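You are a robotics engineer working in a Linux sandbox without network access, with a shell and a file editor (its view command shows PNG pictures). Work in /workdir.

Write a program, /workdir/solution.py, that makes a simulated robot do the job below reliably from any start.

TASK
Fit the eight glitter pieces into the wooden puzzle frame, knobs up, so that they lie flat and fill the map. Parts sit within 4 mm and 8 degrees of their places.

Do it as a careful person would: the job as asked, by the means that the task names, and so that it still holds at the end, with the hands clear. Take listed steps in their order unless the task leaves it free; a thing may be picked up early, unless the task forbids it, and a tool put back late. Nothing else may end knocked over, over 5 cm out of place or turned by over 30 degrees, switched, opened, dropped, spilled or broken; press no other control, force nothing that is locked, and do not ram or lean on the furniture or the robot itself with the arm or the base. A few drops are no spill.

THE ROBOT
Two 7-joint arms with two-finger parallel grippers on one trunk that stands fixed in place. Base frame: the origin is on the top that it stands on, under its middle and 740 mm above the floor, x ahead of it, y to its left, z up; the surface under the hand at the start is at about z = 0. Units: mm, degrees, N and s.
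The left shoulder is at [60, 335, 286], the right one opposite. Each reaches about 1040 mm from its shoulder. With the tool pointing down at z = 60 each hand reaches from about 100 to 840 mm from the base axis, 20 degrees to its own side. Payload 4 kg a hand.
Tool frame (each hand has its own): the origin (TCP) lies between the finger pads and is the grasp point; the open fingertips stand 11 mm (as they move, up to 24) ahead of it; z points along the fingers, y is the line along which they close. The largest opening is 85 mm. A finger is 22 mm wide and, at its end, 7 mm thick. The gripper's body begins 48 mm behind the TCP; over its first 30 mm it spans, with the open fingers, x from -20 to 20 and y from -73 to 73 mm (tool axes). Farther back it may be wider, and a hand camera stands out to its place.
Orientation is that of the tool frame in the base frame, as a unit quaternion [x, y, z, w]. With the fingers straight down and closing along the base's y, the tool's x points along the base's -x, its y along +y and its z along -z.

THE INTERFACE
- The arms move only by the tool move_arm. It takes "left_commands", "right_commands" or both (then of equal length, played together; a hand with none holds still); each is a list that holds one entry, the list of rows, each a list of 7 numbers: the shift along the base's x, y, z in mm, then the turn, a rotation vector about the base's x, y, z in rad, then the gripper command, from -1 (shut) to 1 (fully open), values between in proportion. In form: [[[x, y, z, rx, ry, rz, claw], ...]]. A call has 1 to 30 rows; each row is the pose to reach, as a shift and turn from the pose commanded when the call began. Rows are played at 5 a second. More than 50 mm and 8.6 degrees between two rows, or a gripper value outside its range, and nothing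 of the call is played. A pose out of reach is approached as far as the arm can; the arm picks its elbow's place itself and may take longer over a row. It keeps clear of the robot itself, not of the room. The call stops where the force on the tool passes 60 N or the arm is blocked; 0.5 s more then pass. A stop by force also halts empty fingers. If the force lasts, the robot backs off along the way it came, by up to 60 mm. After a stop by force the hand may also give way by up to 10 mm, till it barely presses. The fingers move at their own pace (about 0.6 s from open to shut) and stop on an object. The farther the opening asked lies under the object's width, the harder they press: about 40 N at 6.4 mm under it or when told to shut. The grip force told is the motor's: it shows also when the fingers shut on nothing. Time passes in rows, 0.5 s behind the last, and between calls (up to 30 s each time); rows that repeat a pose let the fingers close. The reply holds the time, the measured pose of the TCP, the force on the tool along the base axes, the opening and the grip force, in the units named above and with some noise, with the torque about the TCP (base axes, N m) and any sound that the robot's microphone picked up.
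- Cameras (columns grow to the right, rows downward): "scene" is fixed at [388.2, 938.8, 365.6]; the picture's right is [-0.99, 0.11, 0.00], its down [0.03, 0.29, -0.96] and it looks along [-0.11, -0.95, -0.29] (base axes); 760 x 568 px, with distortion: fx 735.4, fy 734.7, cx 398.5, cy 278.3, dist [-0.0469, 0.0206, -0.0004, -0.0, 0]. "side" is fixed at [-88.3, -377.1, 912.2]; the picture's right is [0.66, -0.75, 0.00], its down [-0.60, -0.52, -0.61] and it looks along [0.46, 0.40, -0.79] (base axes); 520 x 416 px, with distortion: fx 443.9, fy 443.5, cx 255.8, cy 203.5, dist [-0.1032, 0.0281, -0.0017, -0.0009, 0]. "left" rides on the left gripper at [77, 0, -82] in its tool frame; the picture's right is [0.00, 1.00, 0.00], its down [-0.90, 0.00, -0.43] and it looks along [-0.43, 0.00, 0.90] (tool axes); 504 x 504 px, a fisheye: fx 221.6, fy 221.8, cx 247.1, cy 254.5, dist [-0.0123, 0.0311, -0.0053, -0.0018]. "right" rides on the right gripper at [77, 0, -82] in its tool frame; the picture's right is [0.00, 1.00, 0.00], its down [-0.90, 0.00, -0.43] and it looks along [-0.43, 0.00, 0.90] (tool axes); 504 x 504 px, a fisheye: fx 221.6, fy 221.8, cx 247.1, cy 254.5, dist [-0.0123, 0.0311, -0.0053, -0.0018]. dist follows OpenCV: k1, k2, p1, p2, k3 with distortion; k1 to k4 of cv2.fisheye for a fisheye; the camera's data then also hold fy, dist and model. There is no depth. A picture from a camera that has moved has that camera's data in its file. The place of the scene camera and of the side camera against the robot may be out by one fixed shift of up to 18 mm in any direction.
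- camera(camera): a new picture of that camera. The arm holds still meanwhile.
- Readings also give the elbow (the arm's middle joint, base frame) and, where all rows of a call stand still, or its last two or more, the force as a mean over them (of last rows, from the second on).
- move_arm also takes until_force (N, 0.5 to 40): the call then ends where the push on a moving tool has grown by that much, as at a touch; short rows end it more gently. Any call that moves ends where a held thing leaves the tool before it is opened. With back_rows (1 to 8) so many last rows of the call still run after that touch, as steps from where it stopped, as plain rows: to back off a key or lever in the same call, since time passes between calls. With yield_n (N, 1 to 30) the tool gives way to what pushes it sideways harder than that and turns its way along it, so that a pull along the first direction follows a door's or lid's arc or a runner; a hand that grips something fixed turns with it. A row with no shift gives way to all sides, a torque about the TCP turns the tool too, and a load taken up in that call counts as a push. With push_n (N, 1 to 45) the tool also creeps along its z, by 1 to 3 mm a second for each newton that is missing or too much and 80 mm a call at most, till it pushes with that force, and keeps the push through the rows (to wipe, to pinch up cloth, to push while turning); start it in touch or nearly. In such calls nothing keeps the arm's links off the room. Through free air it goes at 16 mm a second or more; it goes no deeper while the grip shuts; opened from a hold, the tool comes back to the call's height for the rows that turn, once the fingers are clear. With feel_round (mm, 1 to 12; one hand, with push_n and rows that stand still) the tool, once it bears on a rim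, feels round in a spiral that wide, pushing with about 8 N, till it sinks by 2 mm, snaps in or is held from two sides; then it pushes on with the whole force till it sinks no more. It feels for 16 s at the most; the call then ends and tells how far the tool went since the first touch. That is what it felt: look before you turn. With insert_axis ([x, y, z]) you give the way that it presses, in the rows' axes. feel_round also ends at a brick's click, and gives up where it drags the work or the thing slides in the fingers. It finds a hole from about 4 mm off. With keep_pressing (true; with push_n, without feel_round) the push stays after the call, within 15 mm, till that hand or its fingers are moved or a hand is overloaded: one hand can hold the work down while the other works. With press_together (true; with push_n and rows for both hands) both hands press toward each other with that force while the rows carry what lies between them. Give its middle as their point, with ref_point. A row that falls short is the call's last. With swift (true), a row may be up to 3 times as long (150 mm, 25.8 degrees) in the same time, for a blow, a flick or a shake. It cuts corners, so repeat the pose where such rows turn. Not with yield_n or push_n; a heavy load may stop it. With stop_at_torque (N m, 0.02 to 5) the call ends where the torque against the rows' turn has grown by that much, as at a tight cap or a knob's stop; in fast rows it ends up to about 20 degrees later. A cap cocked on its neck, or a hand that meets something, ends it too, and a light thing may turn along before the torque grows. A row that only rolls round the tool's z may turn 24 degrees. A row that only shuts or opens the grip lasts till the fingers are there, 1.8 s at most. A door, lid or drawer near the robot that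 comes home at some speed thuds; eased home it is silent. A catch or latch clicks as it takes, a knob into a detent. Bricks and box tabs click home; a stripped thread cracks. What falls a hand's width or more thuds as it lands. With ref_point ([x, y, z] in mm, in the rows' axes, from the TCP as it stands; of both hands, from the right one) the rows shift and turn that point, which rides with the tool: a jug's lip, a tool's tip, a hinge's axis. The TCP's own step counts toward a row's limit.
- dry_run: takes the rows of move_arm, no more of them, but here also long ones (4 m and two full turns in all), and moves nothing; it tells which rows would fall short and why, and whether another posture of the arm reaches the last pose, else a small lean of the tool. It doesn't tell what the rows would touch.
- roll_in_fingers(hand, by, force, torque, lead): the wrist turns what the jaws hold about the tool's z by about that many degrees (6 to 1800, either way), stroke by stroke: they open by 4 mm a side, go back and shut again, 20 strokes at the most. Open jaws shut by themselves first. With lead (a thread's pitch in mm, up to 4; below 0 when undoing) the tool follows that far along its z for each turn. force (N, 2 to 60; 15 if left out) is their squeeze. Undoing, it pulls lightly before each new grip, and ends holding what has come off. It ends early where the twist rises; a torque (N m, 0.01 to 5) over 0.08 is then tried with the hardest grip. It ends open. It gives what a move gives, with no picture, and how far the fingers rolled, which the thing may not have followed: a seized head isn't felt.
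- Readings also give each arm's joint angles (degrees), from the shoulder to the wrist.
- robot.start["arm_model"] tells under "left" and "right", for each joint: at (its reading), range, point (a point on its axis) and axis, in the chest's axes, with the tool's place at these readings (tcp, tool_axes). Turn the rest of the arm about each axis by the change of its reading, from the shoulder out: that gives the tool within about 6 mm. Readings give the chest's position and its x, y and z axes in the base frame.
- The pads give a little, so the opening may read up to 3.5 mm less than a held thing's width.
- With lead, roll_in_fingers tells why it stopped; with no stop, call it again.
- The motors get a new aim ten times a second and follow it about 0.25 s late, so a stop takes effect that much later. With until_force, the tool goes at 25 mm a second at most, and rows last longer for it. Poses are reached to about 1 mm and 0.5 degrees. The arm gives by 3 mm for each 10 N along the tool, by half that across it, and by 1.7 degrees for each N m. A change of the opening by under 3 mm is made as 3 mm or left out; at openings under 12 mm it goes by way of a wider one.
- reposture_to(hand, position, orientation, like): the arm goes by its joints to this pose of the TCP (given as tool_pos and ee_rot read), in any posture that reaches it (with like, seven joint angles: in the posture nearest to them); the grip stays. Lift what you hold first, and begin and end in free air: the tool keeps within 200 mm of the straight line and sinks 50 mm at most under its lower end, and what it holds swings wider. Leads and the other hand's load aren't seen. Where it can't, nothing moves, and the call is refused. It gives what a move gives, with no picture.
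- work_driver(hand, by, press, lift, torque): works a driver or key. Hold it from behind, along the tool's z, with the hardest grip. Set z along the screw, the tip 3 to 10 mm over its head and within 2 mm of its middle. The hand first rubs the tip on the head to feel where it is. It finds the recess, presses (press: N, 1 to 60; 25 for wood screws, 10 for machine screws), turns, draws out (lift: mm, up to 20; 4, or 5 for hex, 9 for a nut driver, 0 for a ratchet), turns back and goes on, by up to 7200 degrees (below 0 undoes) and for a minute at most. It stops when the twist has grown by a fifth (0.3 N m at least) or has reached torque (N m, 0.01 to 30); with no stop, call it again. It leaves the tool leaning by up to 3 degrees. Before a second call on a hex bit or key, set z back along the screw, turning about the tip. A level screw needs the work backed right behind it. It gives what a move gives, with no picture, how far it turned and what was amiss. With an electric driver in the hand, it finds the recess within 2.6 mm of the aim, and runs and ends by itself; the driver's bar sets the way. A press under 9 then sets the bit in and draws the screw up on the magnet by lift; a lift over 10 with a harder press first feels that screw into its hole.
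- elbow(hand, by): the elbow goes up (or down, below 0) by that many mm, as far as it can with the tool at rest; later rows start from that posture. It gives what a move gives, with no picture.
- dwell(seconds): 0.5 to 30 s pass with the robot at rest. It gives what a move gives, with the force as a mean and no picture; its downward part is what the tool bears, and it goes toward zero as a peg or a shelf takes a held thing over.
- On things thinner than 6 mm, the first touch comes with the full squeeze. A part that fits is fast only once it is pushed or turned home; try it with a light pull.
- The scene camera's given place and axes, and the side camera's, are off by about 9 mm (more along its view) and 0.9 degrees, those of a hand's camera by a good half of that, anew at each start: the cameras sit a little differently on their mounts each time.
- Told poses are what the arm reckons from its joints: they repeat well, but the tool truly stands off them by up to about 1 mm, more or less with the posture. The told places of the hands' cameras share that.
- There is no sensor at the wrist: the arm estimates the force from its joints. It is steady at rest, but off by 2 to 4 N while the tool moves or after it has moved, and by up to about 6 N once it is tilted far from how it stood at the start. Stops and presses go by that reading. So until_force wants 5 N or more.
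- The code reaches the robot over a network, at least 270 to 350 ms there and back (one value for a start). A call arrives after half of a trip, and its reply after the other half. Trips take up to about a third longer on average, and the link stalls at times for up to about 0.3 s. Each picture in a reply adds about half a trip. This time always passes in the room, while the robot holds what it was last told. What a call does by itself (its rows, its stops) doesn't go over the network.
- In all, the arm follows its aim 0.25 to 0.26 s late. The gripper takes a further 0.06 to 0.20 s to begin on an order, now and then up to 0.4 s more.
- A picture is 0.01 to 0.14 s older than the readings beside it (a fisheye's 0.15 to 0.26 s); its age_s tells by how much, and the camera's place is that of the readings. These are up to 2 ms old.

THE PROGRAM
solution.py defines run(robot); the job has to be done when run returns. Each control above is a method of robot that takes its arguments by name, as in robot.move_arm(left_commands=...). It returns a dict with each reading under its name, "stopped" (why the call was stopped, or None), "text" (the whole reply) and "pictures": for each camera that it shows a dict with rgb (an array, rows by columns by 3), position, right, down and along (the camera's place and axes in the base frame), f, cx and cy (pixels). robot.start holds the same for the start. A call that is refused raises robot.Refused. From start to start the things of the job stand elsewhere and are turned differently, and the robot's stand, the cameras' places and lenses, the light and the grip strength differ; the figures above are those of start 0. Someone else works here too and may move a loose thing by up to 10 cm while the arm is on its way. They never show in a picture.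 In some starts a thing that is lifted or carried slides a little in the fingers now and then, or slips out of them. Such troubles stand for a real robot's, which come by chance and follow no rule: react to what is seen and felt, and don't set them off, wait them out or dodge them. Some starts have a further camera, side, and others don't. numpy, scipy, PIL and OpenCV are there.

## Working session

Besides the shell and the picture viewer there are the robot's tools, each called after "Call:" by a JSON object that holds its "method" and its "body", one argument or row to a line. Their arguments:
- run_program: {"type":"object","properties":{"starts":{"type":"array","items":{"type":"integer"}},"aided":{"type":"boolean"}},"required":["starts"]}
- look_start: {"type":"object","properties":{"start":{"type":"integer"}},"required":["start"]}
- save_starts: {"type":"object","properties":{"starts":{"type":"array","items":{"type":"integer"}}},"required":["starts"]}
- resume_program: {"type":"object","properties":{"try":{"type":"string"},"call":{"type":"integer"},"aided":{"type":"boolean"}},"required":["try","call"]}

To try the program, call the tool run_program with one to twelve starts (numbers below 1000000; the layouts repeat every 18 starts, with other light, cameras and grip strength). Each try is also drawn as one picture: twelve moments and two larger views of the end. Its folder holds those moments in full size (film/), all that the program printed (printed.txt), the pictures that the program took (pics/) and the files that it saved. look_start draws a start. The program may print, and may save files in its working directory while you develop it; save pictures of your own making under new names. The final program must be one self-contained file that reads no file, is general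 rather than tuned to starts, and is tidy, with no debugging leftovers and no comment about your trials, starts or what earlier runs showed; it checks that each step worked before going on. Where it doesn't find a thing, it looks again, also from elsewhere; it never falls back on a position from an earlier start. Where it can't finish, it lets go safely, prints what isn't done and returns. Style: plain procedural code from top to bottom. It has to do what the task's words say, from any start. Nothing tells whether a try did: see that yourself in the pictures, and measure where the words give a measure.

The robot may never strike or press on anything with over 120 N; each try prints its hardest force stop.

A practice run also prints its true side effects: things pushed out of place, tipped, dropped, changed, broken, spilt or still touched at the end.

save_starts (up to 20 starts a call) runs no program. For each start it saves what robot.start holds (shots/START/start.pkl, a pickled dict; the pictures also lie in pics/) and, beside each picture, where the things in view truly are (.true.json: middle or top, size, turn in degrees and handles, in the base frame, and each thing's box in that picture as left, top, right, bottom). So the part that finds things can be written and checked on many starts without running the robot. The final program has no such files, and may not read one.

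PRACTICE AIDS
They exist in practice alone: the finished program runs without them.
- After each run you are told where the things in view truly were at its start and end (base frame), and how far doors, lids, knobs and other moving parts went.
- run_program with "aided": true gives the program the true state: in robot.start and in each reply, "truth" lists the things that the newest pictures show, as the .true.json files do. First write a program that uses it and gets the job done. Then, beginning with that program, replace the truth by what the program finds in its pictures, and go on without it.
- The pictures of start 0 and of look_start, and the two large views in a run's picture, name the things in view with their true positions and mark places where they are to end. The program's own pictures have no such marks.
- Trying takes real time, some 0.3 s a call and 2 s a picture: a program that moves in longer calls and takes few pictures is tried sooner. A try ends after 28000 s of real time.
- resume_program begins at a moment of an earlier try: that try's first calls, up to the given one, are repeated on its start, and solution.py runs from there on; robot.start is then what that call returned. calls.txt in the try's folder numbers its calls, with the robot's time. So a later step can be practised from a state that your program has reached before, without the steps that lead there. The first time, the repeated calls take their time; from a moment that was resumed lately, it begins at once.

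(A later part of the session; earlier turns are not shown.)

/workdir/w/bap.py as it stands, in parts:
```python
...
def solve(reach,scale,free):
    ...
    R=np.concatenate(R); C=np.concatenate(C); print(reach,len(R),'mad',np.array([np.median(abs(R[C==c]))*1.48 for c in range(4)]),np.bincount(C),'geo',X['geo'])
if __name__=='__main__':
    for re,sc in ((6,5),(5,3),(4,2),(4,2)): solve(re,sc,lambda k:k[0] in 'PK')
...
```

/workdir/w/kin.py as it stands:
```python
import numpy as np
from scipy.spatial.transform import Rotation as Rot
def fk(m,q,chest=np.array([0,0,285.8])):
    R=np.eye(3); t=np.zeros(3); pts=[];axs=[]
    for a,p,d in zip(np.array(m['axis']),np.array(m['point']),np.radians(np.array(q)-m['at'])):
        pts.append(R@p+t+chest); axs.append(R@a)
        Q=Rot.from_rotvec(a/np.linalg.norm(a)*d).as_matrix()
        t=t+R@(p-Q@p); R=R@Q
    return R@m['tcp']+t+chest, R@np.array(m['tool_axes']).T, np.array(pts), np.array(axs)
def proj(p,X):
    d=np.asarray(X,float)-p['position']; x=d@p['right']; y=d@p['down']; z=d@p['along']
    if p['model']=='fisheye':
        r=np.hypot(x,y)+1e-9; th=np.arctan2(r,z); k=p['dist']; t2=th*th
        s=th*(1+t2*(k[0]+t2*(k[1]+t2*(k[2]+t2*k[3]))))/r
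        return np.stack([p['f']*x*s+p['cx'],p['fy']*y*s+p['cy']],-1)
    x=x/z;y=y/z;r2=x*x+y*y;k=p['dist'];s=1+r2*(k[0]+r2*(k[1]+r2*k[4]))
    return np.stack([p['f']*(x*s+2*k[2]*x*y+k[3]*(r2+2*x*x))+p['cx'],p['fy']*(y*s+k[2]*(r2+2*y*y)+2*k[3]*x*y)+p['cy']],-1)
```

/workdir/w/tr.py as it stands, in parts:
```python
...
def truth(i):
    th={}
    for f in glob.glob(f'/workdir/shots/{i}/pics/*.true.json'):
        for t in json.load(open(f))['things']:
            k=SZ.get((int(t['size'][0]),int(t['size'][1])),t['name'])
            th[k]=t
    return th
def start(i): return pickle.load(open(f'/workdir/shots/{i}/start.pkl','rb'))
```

View /workdir/w/a.png

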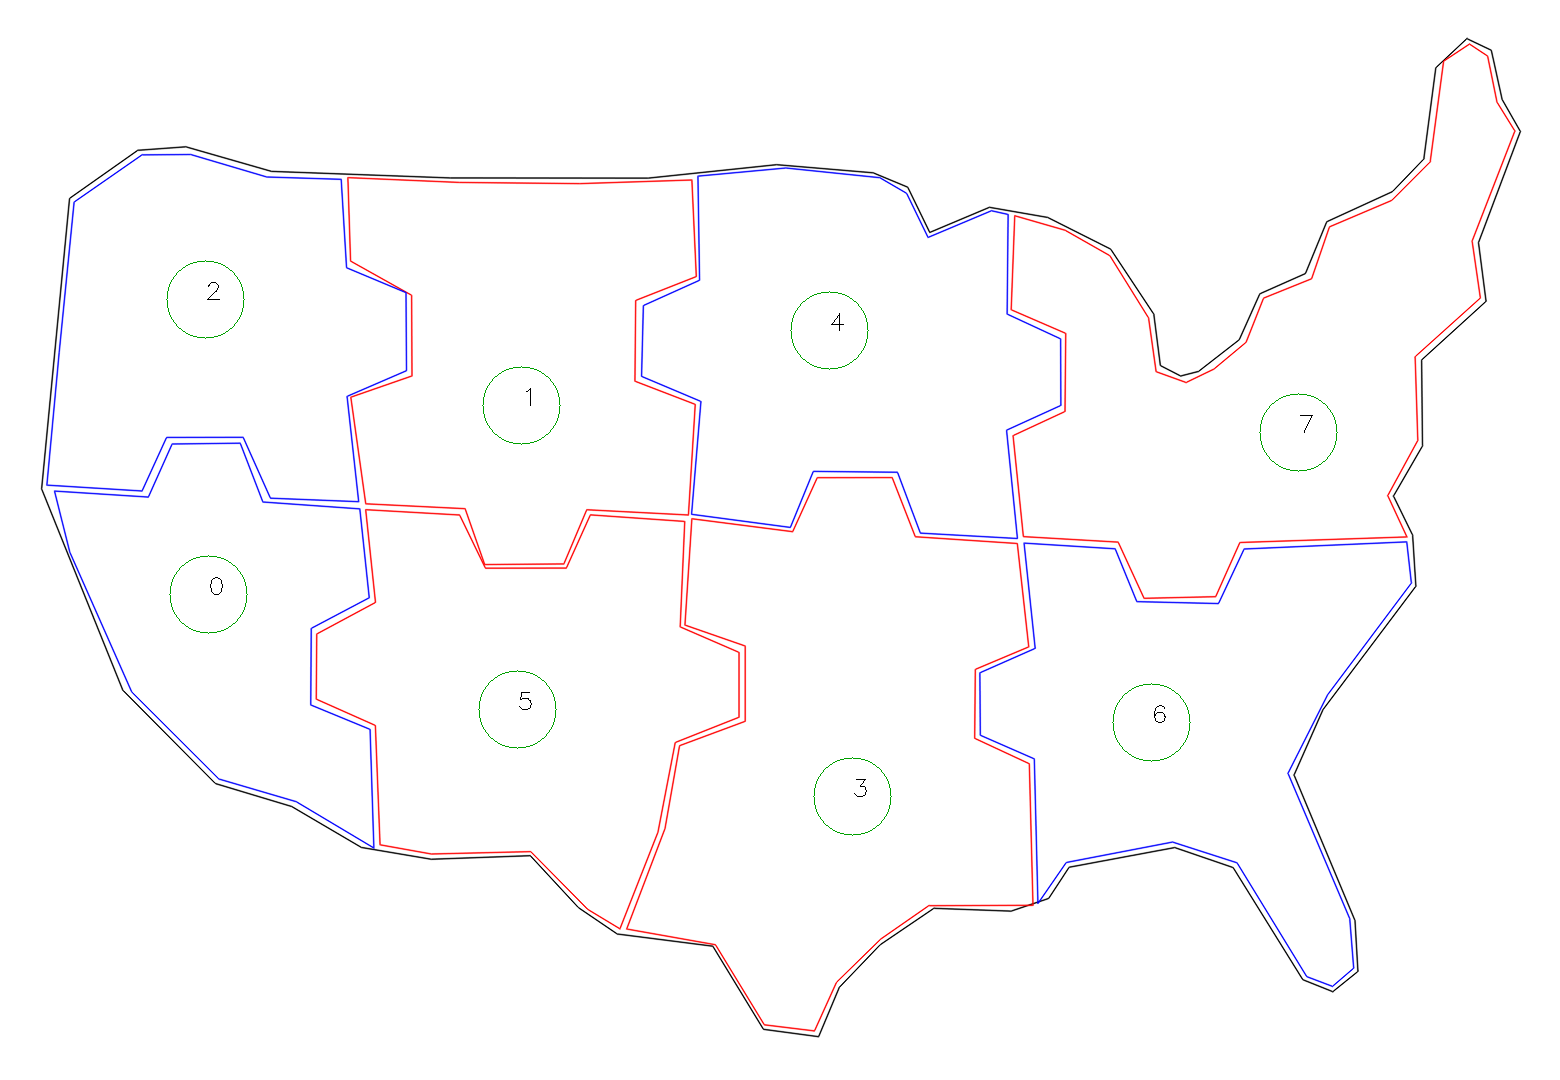

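```bash
cd /workdir/w; python3 -c "
from kin import *; from tr import *; import cv2
ims=[]
for i in (0,7,12,16):
    s=start(i); p=s['pictures']['side']; im=cv2.resize(p['rgb'][:,:,::-1],None,fx=1.4,fy=1.4,interpolation=cv2.INTER_CUBIC)
    a=np.linspace(0,6.283,60)
    for z in (0,100):
        for u in proj(p,np.c_[60*np.cos(a),60*np.sin(a),0*a+z]): cv2.circle(im,tuple((u*1.4).astype(int)),1,(0,255,0),-1)
    for z in range(0,700,50): cv2.circle(im,tuple((proj(p,[0,0,z])*1.4).astype(int)),2,(0,0,255),-1)
    print(p['position'])
    ims.append(im)
cv2.imwrite('a.png',np.vstack([np.hstack(ims[:2]),np.hstack(ims[2:])]))
for i in range(18): print(i,start(i)['pictures']['side']['position'],end=' ')
"
```

```text
[ -88.3 -377.1  912.2]
[ 407.2 1571.8 1052. ]
[530.9 541.8 898. ]
[-281.8 -539.2  682.2]
0 [ -88.3 -377.1  912.2] 1 [ -41.6  735.  1149.6] 2 [-186.  -484.2  942.4] 3 [491.2 951.7 948.9] 4 [-175.1  759.7 1099.1] 5 [ 481.  1217.5 1322.2] 6 [-524.9  902.9 1354.1] 7 [ 407.2 1571.8 1052. ] 8 [ 133.6 1538.2  990.1] 9 [ 241.8 1378.  1101.6] 10 [ 334.2  947.6 1051. ] 11 [ -87.8  998.9 1486.1] 12 [530.9 541.8 898. ] 13 [-209.5  640.5 1050.4] 14 [-404.1 1003.  1235.1] 15 [ 459.9 1898.4 1231.5] 16 [-281.8 -539.2  682.2] 17 [-146.3 1072.3 1355.4] 
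```

View /workdir/w/a.png

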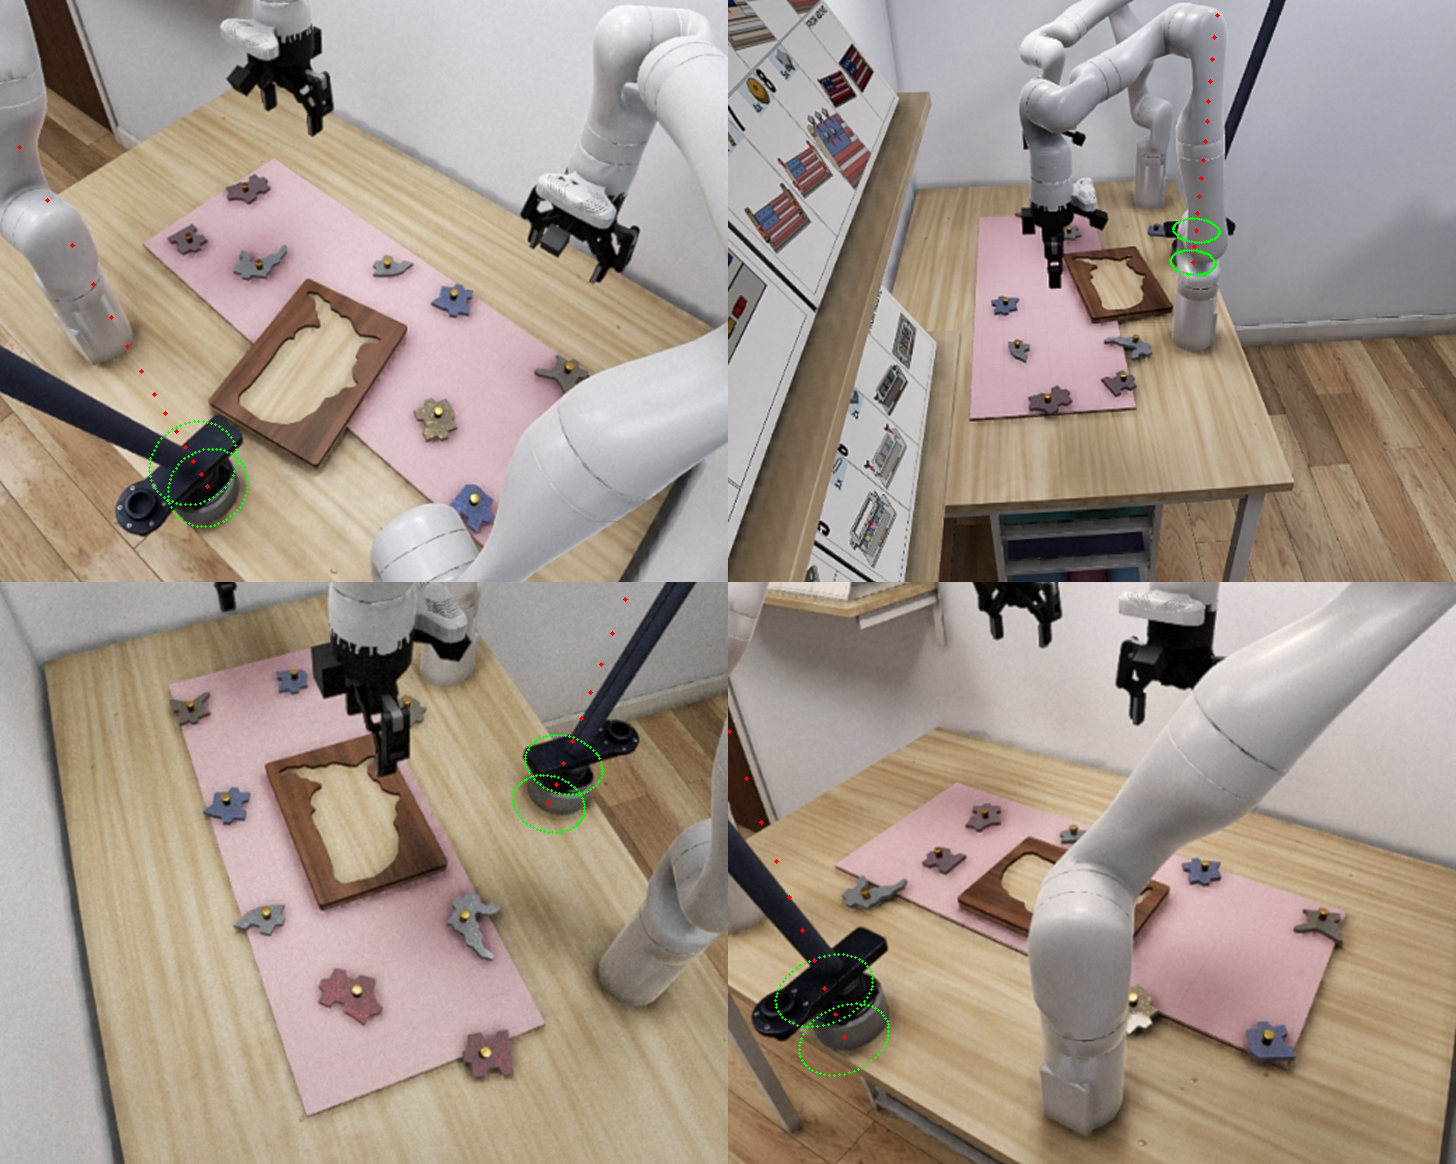

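```bash
cd /workdir/w; mkdir -p src; cat > export.py <<'E'
import pickle, numpy as np, textwrap
ORDER=[7,6,4,3,1,5,2,0]
NAMES={7:'north-east',6:'south-east',4:'lakes',3:'gulf',1:'northern plains',5:'southern plains',2:'north-west',0:'south-west'}
def fmt(P,ind,nd=2):
    s=', '.join('(%s,_%s)'%(round(float(x),nd),round(float(y),nd)) for x,y in P)
    return '\n'.join(textwrap.wrap(s,112,initial_indent=ind,subsequent_indent=ind)).replace('_',' ')
def write(CAV,PS,HOME):
    o='# The puzzle, in the axes of the map (x east, y north). Outlines run anticlockwise.\n'
    o+='RECESS = np.array([\n'+fmt(CAV,'    ')+'])\n'
    o+='# Each piece: the place of its knob in the finished map, and its outline about that knob.\nPIECES = {\n'
    for k in ORDER: o+='    "%s": ((%.2f, %.2f), [\n'%(NAMES[k],*HOME[k])+fmt(PS[k],'        ')+']),\n'
    o+='}\n'
    open('/workdir/w/src/1_model.py','w').write(o)
if __name__=='__main__':
    XF=pickle.load(open('baf.pkl','rb')); XP=pickle.load(open('bap.pkl','rb')); x=pickle.load(open('asm.pkl','rb'))
    def mv(P,v): a=np.radians(v[2]); return P@np.array([[np.cos(a),np.sin(a)],[-np.sin(a),np.cos(a)]])+v[:2]
    H={k:mv(XP['K',k],x[3*k:3*k+3]) for k in range(8)}
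    PS={k:mv(XP['S',k].reshape(-1,2),x[3*k:3*k+3])-H[k] for k in range(8)}
    P=PS[3]+H[3]; i=np.argmin(np.linalg.norm(P-[42,-61],axis=1)); P=np.vstack([P[:i],[[38.4,-61.0],[42.0,-59.8]],P[i+1:]]); PS[3]=P-H[3]
    write(XF['cav'].reshape(-1,2),PS,H)
E
python3 export.py
cat > src/0_head.py <<'E'
"""Fit the eight knobbed pieces of a map puzzle into their wooden frame.

The hand cameras are calibrated on the frame, and the outlines of frame and pieces are fitted to the edges in their
pictures. Each piece is taken by its knob, lined up over its place, lowered in and checked. Units: mm, degrees, N.
A pose is a 4x4 matrix. A piece's origin is the foot of its knob, the frame's is the middle of its top.
"""
import itertools
from types import SimpleNamespace

import cv2
import numpy as np
from scipy.optimize import minimize
from scipy.spatial.transform import Rotation

E
cat > src/2_geom.py <<'E'
HOME = {name: np.array(knob) for name, (knob, _) in PIECES.items()}
OUTLINE = {name: np.array(outline) for name, (_, outline) in PIECES.items()}
FRAME_HALF = np.array([141.4, 101.5])
FRAME_TOP = 29.0
DEPTH = 6.4
THICK = 8.5
KNOB_HIGH = 16.5
KNOB_RADIUS = 6.55
LYING_TOP = 16.5

SIDE = {"left": 1, "right": -1}
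DOWN = np.diag([-1.0, 1.0, -1.0, 1.0])

S = SimpleNamespace()


# ---------------------------------------------------------------- geometry

def shift(x=0.0, y=0.0, z=0.0):
    pose = np.eye(4)
    pose[:3, 3] = x, y, z
    return pose


def turn(x=0.0, y=0.0, z=0.0):
    pose = np.eye(4)
    pose[:3, :3] = cv2.Rodrigues(np.radians([x, y, z]))[0]
    return pose


def twist(v):
    return shift(*v[:3]) @ turn(*v[3:6])


def untwist(pose):
    return np.r_[pose[:3, 3], Rotation.from_matrix(pose[:3, :3]).as_rotvec(degrees=True)]


def between(a, b):
    """Pose b in the axes of pose a."""
    return np.linalg.inv(a) @ b


def apply(pose, points):
    return np.asarray(points) @ pose[:3, :3].T + pose[:3, 3]


def at_height(xy, z):
    return np.concatenate([xy, np.full(xy.shape[:-1] + (1,), z)], axis=-1)


def heading(pose):
    return np.degrees(np.arctan2(pose[1, 0], pose[0, 0]))


def tilt(pose):
    return np.degrees(np.arccos(min(1.0, abs(pose[2, 2]))))


def spin(xy, angle):
    return xy @ turn(z=angle)[:2, :2].T


def length(v):
    return np.linalg.norm(v, axis=-1)


def along_outline(corners, step, trim):
    """Points along the sides of an outline, and their outward normals."""
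    points, normals = [], []
    for a, b in zip(corners, np.roll(corners, -1, axis=0)):
        size = length(b - a)
        way = (b - a) / size
        count = max(1, round((size - 2 * trim) / step))
        for s in trim + (np.arange(count) + 0.5) * (size - 2 * trim) / count:
            points.append(a + s * way)
            normals.append((way[1], -way[0]))
    return np.array(points), np.array(normals)


def outside_by(corners, points):
    """Distance of each point from an outline, below zero inside it."""
    contour = corners.astype(np.float32)
    return -np.array([cv2.pointPolygonTest(contour, (float(x), float(y)), True) for x, y in points])


RING = np.array([(np.cos(a), np.sin(a)) for a in np.linspace(0, 2 * np.pi, 24, endpoint=False)])
FRAME_CORNERS = FRAME_HALF * [(-1, -1), (1, -1), (1, 1), (-1, 1)]
BORDER = along_outline(FRAME_CORNERS, 4.0, 8.0)
SHORE = along_outline(RECESS, 2.0, 0.8)
RIM = {name: along_outline(corners, 1.5, 0.8) for name, corners in OUTLINE.items()}


E
cat > src/3_vision.py <<'E'
# ---------------------------------------------------------------- pictures

def make_view(hand, picture, tool, opening):
    u, _, v = np.linalg.svd(np.column_stack([picture["right"], picture["down"], picture["along"]]))
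    told = shift(*picture["position"])
    told[:3, :3] = u @ v
    rgb = cv2.GaussianBlur(picture["rgb"].astype(np.float32), (0, 0), 0.7)
    return SimpleNamespace(hand=hand, lens=picture, told=told, rgb=rgb, tool=tool, opening=opening)


def eye_of(view):
    return view.told @ S.mount[view.hand]


def project(view, points):
    """Pixels of points that are given in the camera's axes."""
    lens = view.lens
    radius = np.hypot(points[..., 0], points[..., 1]) + 1e-9
    angle = np.arctan2(radius, points[..., 2])
    scale = angle * np.polyval([*lens["dist"][::-1], 1.0], angle ** 2) / radius
    return points[..., :2] * scale[..., None] * [lens["f"], lens["fy"]] + [lens["cx"], lens["cy"]]


def pixels(view, pose, points):
    return project(view, apply(between(eye_of(view), pose), points))


def ground_point(view, pixel, z):
    """Where the ray through a pixel meets the level z; None if it does so far away or never."""
    lens = view.lens
    xy = (np.asarray(pixel) - [lens["cx"], lens["cy"]]) / [lens["f"], lens["fy"]]
    radius = angle = length(xy) + 1e-9
    for _ in range(8):
        angle = radius / np.polyval([*lens["dist"][::-1], 1.0], angle ** 2)
    eye = eye_of(view)
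    ray = eye[:3, :3] @ np.r_[xy / radius * np.sin(angle), np.cos(angle)]
    return eye[:3, 3] + ray * (z - eye[2, 3]) / ray[2] if ray[2] < -0.4 else None


def sample(image, uv, how=cv2.INTER_LINEAR, beyond=0):
    uv = uv.astype(np.float32)
    return cv2.remap(image, uv[..., 0], uv[..., 1], how, borderValue=beyond)


def paint(mask, uv):
    cv2.fillConvexPoly(mask, cv2.convexHull(np.round(uv).astype(np.int32)), 1)


def hidden_mask(view, pieces=None):
    """The pixels that show nothing, the gripper, or one of the given pieces (name: pose)."""
    mask = np.ones(view.rgb.shape[:2], np.uint8)
    cv2.circle(mask, (mask.shape[1] // 2, mask.shape[0] // 2), min(mask.shape) // 2 - 6, 0, -1)
    half, tip = view.opening / 2, np.interp(view.opening, [0, 30, 60, 85], [24.5, 23.5, 19.0, 11.5])
    parts = [[(x, y, z) for x in (-38, 38) for y in (-40, 40) for z in (-62, -90)]]
    for side in (-1, 1):
        parts.append([(x, side * (half + y), tip - z) for x in (-11.5, 11.5) for y, z in ((0, 0), (8, 0), (0, 40), (12, 40))])
        parts.append([(x, side * y, z) for x in (-20, 20)
                      for y, z in ((half, tip - 38), (half + 30, tip - 38), (half + 40, -50), (62, -75), (5, -65))])
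    for part in parts:
        paint(mask, pixels(view, view.tool, np.array(part)))
    for name, pose in (pieces or {}).items():
        top, foot = (pixels(view, pose, at_height(OUTLINE[name], z)) for z in (0.0, -THICK))
        cv2.fillPoly(mask, [np.round(top).astype(np.int32)], 1)
        for i in range(len(top)):
            paint(mask, np.array([top[i - 1], top[i], foot[i - 1], foot[i]]))
        paint(mask, pixels(view, pose, np.vstack([at_height(RING * KNOB_RADIUS, z) for z in (0.0, KNOB_HIGH)])))
    return cv2.dilate(mask, cv2.getStructuringElement(cv2.MORPH_ELLIPSE, (7, 7)))


def contrast(change):
    """Strength of a change of colour; a change of hue counts more than one of brightness."""
    grey = change.mean(axis=-1, keepdims=True)
    return np.sqrt(grey[..., 0] ** 2 + 4 * ((change - grey) ** 2).sum(axis=-1))


# ---------------------------------------------------------------- fitting outlines to edges

def sight_at(points, eye, z):
    """Where the lines of sight to these points cross the level z."""
    return points[:, :2] + (eye[:2] - points[:, :2]) * ((z - points[:, 2]) / (eye[2] - points[:, 2]))[:, None]


def wall_width(xy, normals, eye, height):
    """Width in radians under which an upright wall shows; below zero if it faces away."""
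    return ((eye[:2] - xy) * normals).sum(axis=1) * height / (length(eye[:2] - xy) ** 2 + eye[2] ** 2)


def edge_rows(xy, z, normals, brighter, weight, keep):
    """Rows of: point, normal, the sign of the change of brightness outward (0: any change), weight."""
    return np.column_stack([at_height(xy, z), normals, np.full(len(xy), brighter), np.full(len(xy), weight)])[keep]


def frame_edges(eye):
    xy, normals = SHORE
    wall = wall_width(xy, -normals, eye, DEPTH)
    floor_shows = outside_by(RECESS, sight_at(at_height(xy, -DEPTH), eye, 0.0)) < -0.3
    return np.vstack([edge_rows(xy, 0.0, normals, -1, 1.0, wall < -0.001),
                      edge_rows(xy, -DEPTH, normals, -1, 1.0, (wall > 0.008) & floor_shows),
                      edge_rows(BORDER[0], 0.0, BORDER[1], 1, 1.0, wall_width(*BORDER, eye, DEPTH) < -0.001)])


def piece_edges(name, eye):
    xy, normals = RIM[name]
    wall = wall_width(xy, normals, eye, THICK)
    foot_shows = outside_by(OUTLINE[name], sight_at(at_height(xy, -THICK), eye, 0.0)) > 0.5
    rows = np.vstack([edge_rows(xy, 0.0, normals, 0, 1.0, wall < 0.002),
                      edge_rows(xy, 0.0, normals, 0, 0.5, wall > 0.012),
                      edge_rows(xy, -THICK, normals, 0, 0.2, (wall > 0.016) & foot_shows)])
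    for z in np.linspace(0, KNOB_HIGH, 6):
        rows = rows[length(sight_at(rows[:, :3], eye, z)) > KNOB_RADIUS + 2]
    cap = RING * KNOB_RADIUS
    return np.vstack([rows, edge_rows(cap, KNOB_HIGH, RING, 0, 0.7, wall_width(cap, RING, eye, 1.0) < 0)])


def measure_edges(view, mask, name, pose, reach):
    """Search the picture across each visible edge of a piece (the frame, if name is None) for where it really is.

    Gives the misses in pixels, their weights, and their slopes for a twist of the thing and of the camera.
    """
    seen = between(eye_of(view), pose)
    eye = np.linalg.inv(seen)[:3, 3]
    rows = frame_edges(eye) if name is None else piece_edges(name, eye)
    uv = project(view, apply(seen, rows[:, :3]))
    free = sample(mask, uv[None], cv2.INTER_NEAREST, 1)[0] == 0
    if free.sum() < 3:
        return None
    rows, uv = rows[free], uv[free]
    points = apply(seen, rows[:, :3])
    tangent = project(view, points + 0.1 * np.column_stack([-rows[:, 4], rows[:, 3]]) @ seen[:3, :2].T) - uv
    tangent /= length(tangent)[:, None]
    normal = np.column_stack([-tangent[:, 1], tangent[:, 0]])

    steps = np.arange(-reach, reach + 0.01, 0.25)
    grid = uv[:, None] + steps[:, None] * normal[:, None]
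    profile = sum(sample(view.rgb, grid + k * tangent[:, None], cv2.INTER_CUBIC) for k in (-0.7, 0, 0.7)) / 3
    change = np.gradient(profile, 0.25, axis=1)
    strength = np.where(rows[:, 5:6] == 0, contrast(change), change.mean(axis=2) * rows[:, 5:6])
    best = (strength * (1 - 0.4 * (steps / reach) ** 2)).argmax(axis=1)
    index = np.arange(len(rows))
    for _ in range(3):
        best = np.clip(best, 1, len(steps) - 2)
        before, peak, after = (strength[index, best + k] for k in (-1, 0, 1))
        place = steps[best] + 0.25 * np.clip(0.5 * (before - after) / (before - 2 * peak + after - 1e-6), -1, 1)
        best = best + (after > peak) - (before > peak)
    found = (peak >= before) & (peak >= after) & (peak > 3)

    slope = np.column_stack([((project(view, points + 0.01 * e) - uv) * normal).sum(axis=1) / 0.01 for e in np.eye(3)])
    own = slope @ seen[:3, :3]
    return SimpleNamespace(miss=np.where(found, place, 99.0), weight=rows[:, 6] * np.clip(peak / 10, 0.3, 1),
                           thing=np.column_stack([own, np.radians(np.cross(rows[:, :3], own))]),
                           camera=-np.column_stack([slope, np.radians(np.cross(points, slope))]), rows=rows)


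def fit(views, name, pose, slack, reaches=(6, 4, 3, 3, 2, 2, 2), others=None, calibrate=False):
    """Refine the pose of a piece (the frame, if name is None) on the edges in the views.

    slack is how far off the given pose may be, along and about its own axes. others are pieces that may hide it.
    With calibrate, the camera's seat on the hand is refined too. Gives the pose and the share of edges that match.
    """
    masks = [hidden_mask(view, others) for view in views]
    first, hand = pose, views[0].hand
    firmness = np.r_[slack, [0.1], [5, 5, 5, 0.7, 0.7, 0.7] if calibrate else [1e-6] * 6] ** -2.0
    swell, share = 0.0, 0.0
    for reach in reaches:
        found = [m for m in (measure_edges(v, mask, name, pose, reach) for v, mask in zip(views, masks)) if m]
        if sum(len(m.miss) for m in found) < 25:
            return first, 0.0
        miss = np.concatenate([m.miss for m in found]) - swell
        weight = np.concatenate([m.weight for m in found])
        slopes = np.vstack([np.column_stack([m.thing, np.ones(len(m.miss)), m.camera]) for m in found])
        off = np.r_[untwist(between(first, pose)), swell, untwist(S.mount[hand]) * calibrate]
        step = np.zeros(13)
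        for _ in range(4):
            trust = 3 * weight / (1 + ((miss - slopes @ step) / (0.4 * reach)) ** 2) ** 2
            step = np.linalg.solve(slopes.T @ (slopes * trust[:, None]) + np.diag(firmness),
                                   slopes.T @ (trust * miss) - firmness * off)
        pose, swell = pose @ twist(step), swell + step[6]
        if calibrate:
            S.mount[hand] = S.mount[hand] @ twist(step[7:])
        share = np.average(np.abs(miss - slopes @ step) < 0.8, weights=weight)
    return pose, share


# ---------------------------------------------------------------- finding things

def from_above(view, centre, half, cell, z):
    """The picture laid flat on the level z (rows along y), and which of its cells are in view."""
    x, y = np.meshgrid(*(np.arange(-h, h + 0.01, cell) + c for c, h in zip(centre, half)))
    uv = pixels(view, np.eye(4), at_height(np.stack([x, y], axis=-1), z))
    return sample(view.rgb, uv), sample(hidden_mask(view), uv, cv2.INTER_NEAREST, 1) == 0


def search_frame(view):
    """Find the frame anywhere in a view by its brown rim. Gives its pose and the share of edges that match."""
    cell, centre, half = 4.0, np.array([320.0, 0.0]), np.array([480.0, 620.0])
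    flat, in_view = from_above(view, centre, half, cell, FRAME_TOP)
    red, green, blue = np.log(flat + 8).transpose(2, 0, 1)
    brown = np.clip(np.minimum(red - green - 0.2, green - blue) / 0.15, 0, 1)
    brown = np.where(in_view, brown - 0.5, 0).astype(np.float32)
    guesses = []
    for angle in range(0, 360, 4):
        pattern = np.zeros((97, 97), np.float32)
        for corners, value in ((FRAME_CORNERS + 14 * np.sign(FRAME_CORNERS), -1), (FRAME_CORNERS, 1), (RECESS, -1)):
            cv2.fillPoly(pattern, [np.round(16 * (spin(corners, angle) / cell + 48)).astype(np.int32)], value, shift=4)
        pattern[pattern > 0] *= (pattern < 0).sum() / (pattern > 0).sum()
        _, score, _, corner = cv2.minMaxLoc(cv2.matchTemplate(brown, pattern, cv2.TM_CCORR))
        guesses.append((score, angle, *(centre - half + (np.array(corner) + 48) * cell)))
    best = max(guesses)
    flipped = max(g for g in guesses if abs((g[1] - best[1]) % 360 - 180) < 30)
    return max((fit([view], None, shift(x, y, FRAME_TOP) @ turn(z=angle), [10, 10, 5, 2, 2, 4], (9, 7, 5, 4, 3, 2, 2))
                for _, angle, x, y in (best, flipped)), key=lambda result: result[1])


def knobs_in(view):
    """The places of the brass-coloured spots in a view."""
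    red, green, blue = view.rgb.transpose(2, 0, 1)
    brass = (np.minimum(green, 1.5 * green - 0.35 * red) - blue) / (green + blue + 40) * (hidden_mask(view) == 0)
    brass = cv2.GaussianBlur(brass.astype(np.float32), (0, 0), 1.2)
    lead = brass - cv2.morphologyEx(brass, cv2.MORPH_OPEN, np.ones((41, 41), np.uint8))
    spots = []
    peaks = (brass == cv2.dilate(brass, np.ones((7, 7), np.uint8))) & (lead > 0.1) & (brass > 0.2)
    for row, column in sorted(zip(*np.nonzero(peaks)), key=lambda p: -brass[p]):
        spot = ground_point(view, (column, row), LYING_TOP + 0.7 * KNOB_HIGH)
        if spot is not None and -60 < spot[0] < 720 and all(length(spot - other) > 20 for other in spots):
            spots.append(spot)
    return spots[:20]


def search_piece(view, spot, names, z=LYING_TOP):
    """Which piece lies round a knob's spot. Gives its name, its pose and the share of edges that match."""
    half, bins = 92, 12
    flat, in_view = from_above(view, spot[:2], (half, half), 1.0, z)
    flat = cv2.GaussianBlur(flat, (0, 0), 1.0)
    dy, dx = np.gradient(flat, axis=(0, 1))
    maps = []
    for angle in np.arange(bins) * np.pi / bins:
        across, along = (contrast(np.cos(a) * dx + np.sin(a) * dy) for a in (angle, angle + np.pi / 2))
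        edge = np.where(in_view, np.maximum(across - along, 0) / (across + 4), 0.15).astype(np.float32)
        maps.append(cv2.GaussianBlur(cv2.dilate(edge, np.ones((3, 3), np.uint8)), (0, 0), 0.8))
    maps = np.array(maps).ravel()
    size, angles = 2 * half + 1, np.arange(0, 360, 3)
    offsets = np.array(list(itertools.product(range(-12, 13, 2), repeat=2)))
    guesses = []
    for name in names:
        xy, normals = (part[::2] @ [1, 1j] * np.exp(1j * np.radians(angles))[:, None] for part in RIM[name])
        kind = np.round(np.angle(normals) / np.pi * bins).astype(int) % bins
        cells = (kind * size + np.round(xy.imag).astype(int) + half) * size + np.round(xy.real).astype(int) + half
        score = maps[cells[:, None] + (offsets @ [1, size])[:, None]].mean(axis=2)
        a, o = np.unravel_index(score.argmax(), score.shape)
        guesses.append((score[a, o], name, shift(*(spot[:2] + offsets[o]), z) @ turn(z=angles[a])))
    guesses.sort(key=lambda guess: -guess[0])
    results = []
    for score, name, pose in guesses[:3]:
        pose, share = fit([view], name, pose, [5, 5, 6, 6, 6, 4], (4, 4, 3, 3, 2, 2, 2))
        results.append((share + score, name, pose, share, score))
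    return max(results, key=lambda result: result[0])[1:]


E
cat > lib.py <<'E'
import glob
def load(parts='0123'):
    g={}
    src=''.join(open(f).read() for f in sorted(glob.glob('/workdir/w/src/*.py')) if f.split('/')[-1][0] in parts)
    open('/tmp/_lib.py','w').write(src); exec(compile(src,'/tmp/_lib.py','exec'),g); return g
E
cat > t3.py <<'E'
import lib,time,sys; globals().update(lib.load()); from tr import *; from export import NAMES
np.set_printoptions(precision=1,suppress=True,linewidth=200)
S.mount={'left':np.eye(4),'right':np.eye(4)}
def toolpose(r,h):
    T=shift(*r[h+'_tool_pos']); T[:3,:3]=Rotation.from_quat(r[h+'_ee_rot']).as_matrix(); return T
good=[];bad=[];wrong=[]
for i in range(18):
    s=start(i); th=truth(i)
    for h in SIDE:
        v=make_view(h,s['pictures'][h],toolpose(s,h),85.); t0=time.time()
        F,sh=search_frame(v); t=th['puzzle frame']
        o='%d%s F %s %.0f %.2f |'%(i,h[0],(F[:3,3]-t['centre']-[0,0,10]).round(),(heading(F)-t['yaw']+180)%360-180,sh)
        sp=knobs_in(v); seen=set()
        for p in sp:
            n,P,sh,sc=search_piece(v,p,list(PIECES)); d=length(p[:2]-v.told[:2,3])
            k=min(range(8),key=lambda k:length(p[:2]-th[k]['centre'][:2]))
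            if length(p[:2]-th[k]['centre'][:2])>40: bad.append((sh,sc)); continue
            seen.add(k)
            if NAMES[k]==n and abs((heading(P)-th[k]['yaw']+180)%360-180)<10: good.append((sh,sc,d))
            else: wrong.append((sh,sc,d)); o+=' W%d(%.2f %.2f d%.0f)'%(k,sh,sc,d)
        m=hidden_mask(v)
        for k in range(8):
            u=pixels(v,np.eye(4),np.array(th[k]['centre'])).round().astype(int)
            if k not in seen and 0<=u.min() and u.max()<504 and not m[u[1],u[0]]: o+=' M%d(d%.0f)'%(k,length(th[k]['centre'][:2]-v.told[:2,3]))
        print(o,len(sp),len(seen),'%.1fs'%(time.time()-t0))
for n,a in (('good',good),('bad',bad),('wrong',wrong)):
    np.set_printoptions(precision=2); print(n,len(a),np.percentile(a,[0,5,50,95,100],axis=0).T if a else '')
E
time python3 t3.py
```

```text
0l F [ 1. -6.  1.] -0 0.99 | 7 7 1.4s
0r F [-10.  -2.   4.] 0 0.98 | M7(d486) 5 5 1.0s
1l F [-3. -1. -4.] -1 0.99 | 6 6 1.2s
1r F [-3.  5. -0.] 0 0.98 | M5(d59) 4 4 0.7s
2l F [11. -5. -1.] 0 0.99 | M5(d156) 6 6 1.0s
2r F [ 2. -3.  0.] 0 0.98 | M0(d412) M3(d588) M5(d278) 4 4 0.7s
3l F [-4. -4.  6.] 0 0.99 | M0(d89) M1(d304) M5(d398) 3 3 0.6s
3r F [-5. -5.  7.] -0 0.98 | M3(d630) M7(d477) 5 5 0.9s
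4l F [ 5. -4.  4.] -0 0.99 | M6(d637) 5 5 0.8s
4r F [ 1.  0. -6.] 0 0.99 | M1(d534) M3(d625) 4 4 0.7s
5l F [ 6. -1. -6.] -0 1.00 | M5(d370) M6(d593) M7(d148) 3 3 0.5s
5r F [-2. -2.  2.] 1 0.99 | 5 5 0.8s
6l F [-1. -1.  2.] 1 0.99 | M1(d212) M5(d458) 3 3 0.6s
6r F [-10.  -2.  14.] 0 0.98 | M3(d544) M7(d457) 5 5 0.8s
7l F [-7. -8.  0.] 0 0.98 | M5(d369) 4 4 0.7s
7r F [-5. -5.  1.] 1 0.99 | M3(d539) 5 5 0.8s
8l F [6. 0. 1.] -0 1.00 | M6(d558) 5 5 0.8s
8r F [-3. -0.  4.] 0 1.00 | M0(d424) M1(d513) M3(d609) 5 5 0.9s
9l F [-4.  1.  4.] 0 0.98 | M1(d190) 4 4 0.7s
9r F [-3. -7.  4.] 0 0.99 | M4(d275) 4 4 0.7s
10l F [-0. -5.  5.] -0 0.99 | M5(d398) 7 7 1.1s
10r F [-1.  4. 10.] -1 1.00 | M0(d419) M2(d55) M3(d516) M5(d55) 3 3 0.6s
11l F [ 1.  1. -2.] -0 0.99 | M0(d107) M5(d484) 3 3 0.6s
11r F [ 5. -1. -1.] -1 1.00 | M0(d448) M1(d513) M3(d613) M7(d478) 4 4 0.7s
12l F [  3. -12. -10.] 0 1.00 | M2(d469) 7 7 1.0s
12r F [ 4.  2. -0.] -0 0.99 | M3(d540) M4(d210) 4 4 0.6s
13l F [-7.  2.  8.] -0 0.99 | M1(d247) 6 6 0.9s
13r F [-2.  5. 13.] 0 0.99 | M3(d542) 5 5 0.7s
14l F [2. 3. 4.] -0 0.99 | M5(d376) 6 6 0.9s
14r F [ 3.  3. -7.] 0 0.99 | M1(d458) M3(d571) 5 5 0.7s
15l F [ 4. -1. -2.] -0 0.99 | M2(d566) 7 7 1.0s
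15r F [-3.  4. -6.] -0 0.98 | M3(d613) 5 5 0.7s
16l F [3. 1. 5.] -0 0.99 | M0(d132) M5(d371) 4 4 0.7s
16r F [ 6. -5.  9.] -0 0.99 | M1(d404) M3(d463) 6 6 0.9s
17l F [ 3.  1. -4.] 0 0.98 | M1(d219) M5(d425) M6(d560) 3 3 0.5s
17r F [ 5.  3. -9.] 0 0.98 | M3(d622) M4(d221) M5(d96) 3 3 0.5s
good 170 [[  0.79   0.85   0.97   1.     1.  ]
 [  0.28   0.38   0.52   0.67   0.72]
 [ 32.25  82.97 209.32 512.12 609.83]]
bad 0 
wrong 0 
real	0m28.790s
user	0m28.709s
sys	0m0.176s
```

```bash
cd /workdir/w; cat > t4.py <<'E'
import lib,time,sys; globals().update(lib.load()); from tr import *
S.mount={'left':np.eye(4),'right':np.eye(4)}
def toolpose(r,h):
    T=shift(*r[h+'_tool_pos']); T[:3,:3]=Rotation.from_quat(r[h+'_ee_rot']).as_matrix(); return T
ims=[]
for i,h,k in [(1,'r',5),(2,'l',5),(3,'l',0),(3,'l',1),(3,'l',5),(5,'l',7),(6,'l',1),(9,'l',1),(9,'r',4),(10,'r',2),(10,'r',5),(11,'l',0),(12,'r',4),(13,'l',1),(16,'l',0),(17,'r',5),(17,'r',4),(7,'l',5),(16,'r',1),(8,'r',0),(14,'l',5)]:
    h={'l':'left','r':'right'}[h]; s=start(i); v=make_view(h,s['pictures'][h],toolpose(s,h),85.)
    u=pixels(v,np.eye(4),np.array(truth(i)[k]['centre']))
    im=cv2.getRectSubPix(s['pictures'][h]['rgb'],(50,50),tuple(u)); ims.append(cv2.resize(im[:,:,::-1],None,fx=4,fy=4,interpolation=cv2.INTER_NEAREST))
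cv2.imwrite('a.png',np.vstack([np.hstack(ims[7*r:7*r+7]) for r in range(3)]))
E
python3 t4.py
```

```text
(no output)
```

View /workdir/w/a.png

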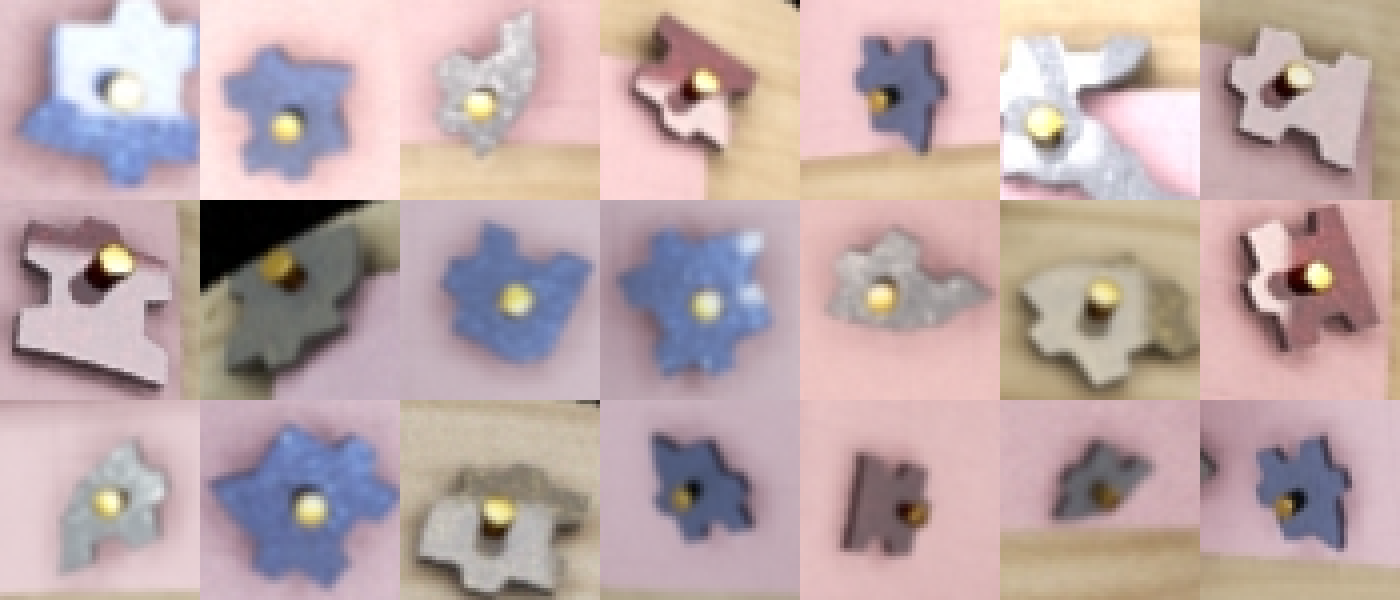

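```bash
cd /workdir/w; python3 - <<'E'
s=open('src/3_vision.py').read()
a=s.index('def knobs_in'); b=s.index('def search_piece')
s=s[:a]+'''def knobs_in(view, centre=(330.0, 0.0), half=(390.0, 720.0), z=LYING_TOP, count=20):
    """The places of the small spots that are yellower than all round them, the clearest first."""
    cell = 2.0
    flat, in_view = from_above(view, centre, half, cell, z + 0.8 * KNOB_HIGH)
    green, blue = flat[..., 1], flat[..., 2]
    yellow = cv2.GaussianBlur(np.where(in_view, (green - blue) / (green + blue + 40), 0).astype(np.float32), (0, 0), 1.3)
    around = np.sort([np.roll(yellow, np.round(way * 7.5).astype(int), axis=(0, 1)) for way in RING[::2]], axis=0)
    lead = (yellow - around[-3]) * in_view
    peaks = (lead == cv2.dilate(lead, np.ones((15, 15), np.uint8))) & (lead > 0.025)
    cells = sorted(zip(*np.nonzero(peaks)), key=lambda peak: -lead[peak])[:count]
    return [np.array(centre) - half + cell * np.array([column, row]) for row, column in cells]


'''+s[b:]
a=s.index('def ground_point'); b=s.index('def sample')
s=s[:a]+s[b:]
open('src/3_vision.py','w').write(s)
E
sed -i "s/if length(p\[:2\]-th\[k\]\['centre'\]\[:2\])>40: bad.append((sh,sc)); continue/if length(p[:2]-th[k]['centre'][:2])>40: bad.append((sh,sc,d)); continue/; s/print(o,len(sp),len(seen),/if '(' in o: print(o,len(sp),len(seen),/" t3.py; echo "print(np.array(sorted(bad,key=lambda b:-b[0]-b[1])[:12]).T); print(np.array(sorted(good,key=lambda b:b[0]+b[1])[:12]).T)" >> t3.py; time python3 t3.py
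```

```text
1l F [-3. -1. -4.] -1 0.99 | W6(0.85 0.30 d511) 11 6 1.5s
1r F [-3.  5. -0.] 0 0.98 | M5(d59) 13 4 1.6s
2l F [11. -5. -1.] 0 0.99 | W4(0.82 0.22 d503) W3(0.86 0.30 d202) 13 8 1.6s
2r F [ 2. -3.  0.] 0 0.98 | W6(0.77 0.26 d203) 11 7 1.4s
3r F [-5. -5.  7.] -0 0.98 | W6(0.73 0.23 d183) 10 7 1.3s
4r F [ 1.  0. -6.] 0 0.99 | W1(0.88 0.41 d530) 13 6 1.6s
5l F [ 6. -1. -6.] -0 1.00 | W6(0.84 0.33 d583) 10 6 1.3s
5r F [-2. -2.  2.] 1 0.99 | W4(0.72 0.32 d204) W6(0.67 0.25 d76) 12 5 1.5s
6l F [-1. -1.  2.] 1 0.99 | W7(0.77 0.35 d192) 7 5 1.0s
6r F [-10.  -2.  14.] 0 0.98 | W7(0.78 0.32 d464) 13 7 1.8s
7l F [-7. -8.  0.] 0 0.98 | W7(0.65 0.35 d158) 10 5 1.4s
7r F [-5. -5.  1.] 1 0.99 | W7(0.72 0.35 d366) W7(0.77 0.36 d393) 13 6 1.7s
8l F [6. 0. 1.] -0 1.00 | W7(0.77 0.36 d195) 16 6 2.0s
8r F [-3. -0.  4.] 0 1.00 | W1(0.85 0.29 d505) W3(0.85 0.24 d612) W6(0.78 0.30 d99) 11 8 1.4s
9r F [-3. -7.  4.] 0 0.99 | M4(d275) 8 4 1.1s
10r F [-1.  4. 10.] -1 1.00 | W6(0.77 0.21 d167) 11 7 1.4s
11l F [ 1.  1. -2.] -0 0.99 | W4(0.60 0.26 d455) 11 6 1.5s
11r F [ 5. -1. -1.] -1 1.00 | W1(0.88 0.41 d509) W7(0.74 0.26 d468) 12 8 1.6s
12r F [ 4.  2. -0.] -0 0.99 | W6(0.77 0.30 d155) 11 6 1.5s
13l F [-7.  2.  8.] -0 0.99 | W7(0.67 0.33 d271) 10 7 1.4s
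14l F [2. 3. 4.] -0 0.99 | W2(0.35 0.26 d450) W7(0.76 0.30 d306) W0(0.62 0.27 d230) W0(0.82 0.25 d219) 12 8 1.6s
14r F [ 3.  3. -7.] 0 0.99 | W2(0.80 0.33 d237) W6(0.80 0.32 d155) W0(0.73 0.32 d485) 19 7 2.6s
15l F [ 4. -1. -2.] -0 0.99 | W4(0.91 0.30 d485) 9 8 1.3s
15r F [-3.  4. -6.] -0 0.98 | W6(0.68 0.25 d133) 8 6 1.2s
16l F [3. 1. 5.] -0 0.99 | W7(0.63 0.31 d257) 9 6 1.4s
16r F [ 6. -5.  9.] -0 0.99 | W7(0.74 0.36 d444) W6(0.66 0.21 d274) 14 8 2.0s
good 222 [[  0.71   0.86   0.96   1.     1.  ]
 [  0.23   0.35   0.5    0.67   0.72]
 [ 30.77  85.52 223.94 577.7  657.21]]
bad 141 [[  0.     0.57   0.76   1.     1.  ]
 [  0.13   0.18   0.27   0.37   0.41]
 [ 69.58 174.56 341.78 822.59 951.95]]
wrong 36 [[  0.35   0.62   0.77   0.88   0.91]
 [  0.21   0.22   0.3    0.37   0.41]
 [ 75.99 124.89 272.19 543.01 612.44]]
[[  0.94   0.91   0.92   0.91   0.91   0.87   0.88   0.91   1.     0.98   1.     0.88]
 [  0.38   0.4    0.36   0.35   0.34   0.38   0.37   0.34   0.25   0.26   0.22   0.33]
 [352.04 335.58 285.19 418.62 402.4  324.74 331.2  399.08 624.55 822.59 430.56 335.69]]
[[  0.72   0.8    0.84   0.9    0.8    0.89   0.71   0.78   0.91   0.92   0.89   0.9 ]
 [  0.31   0.28   0.29   0.23   0.4    0.32   0.49   0.45   0.32   0.32   0.35   0.34]
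 [438.74 595.74 586.49 657.21 580.2  617.9  443.17 203.91 544.4  552.54 605.3  603.69]]
real	0m54.445s
user	0m54.178s
sys	0m0.540s
```

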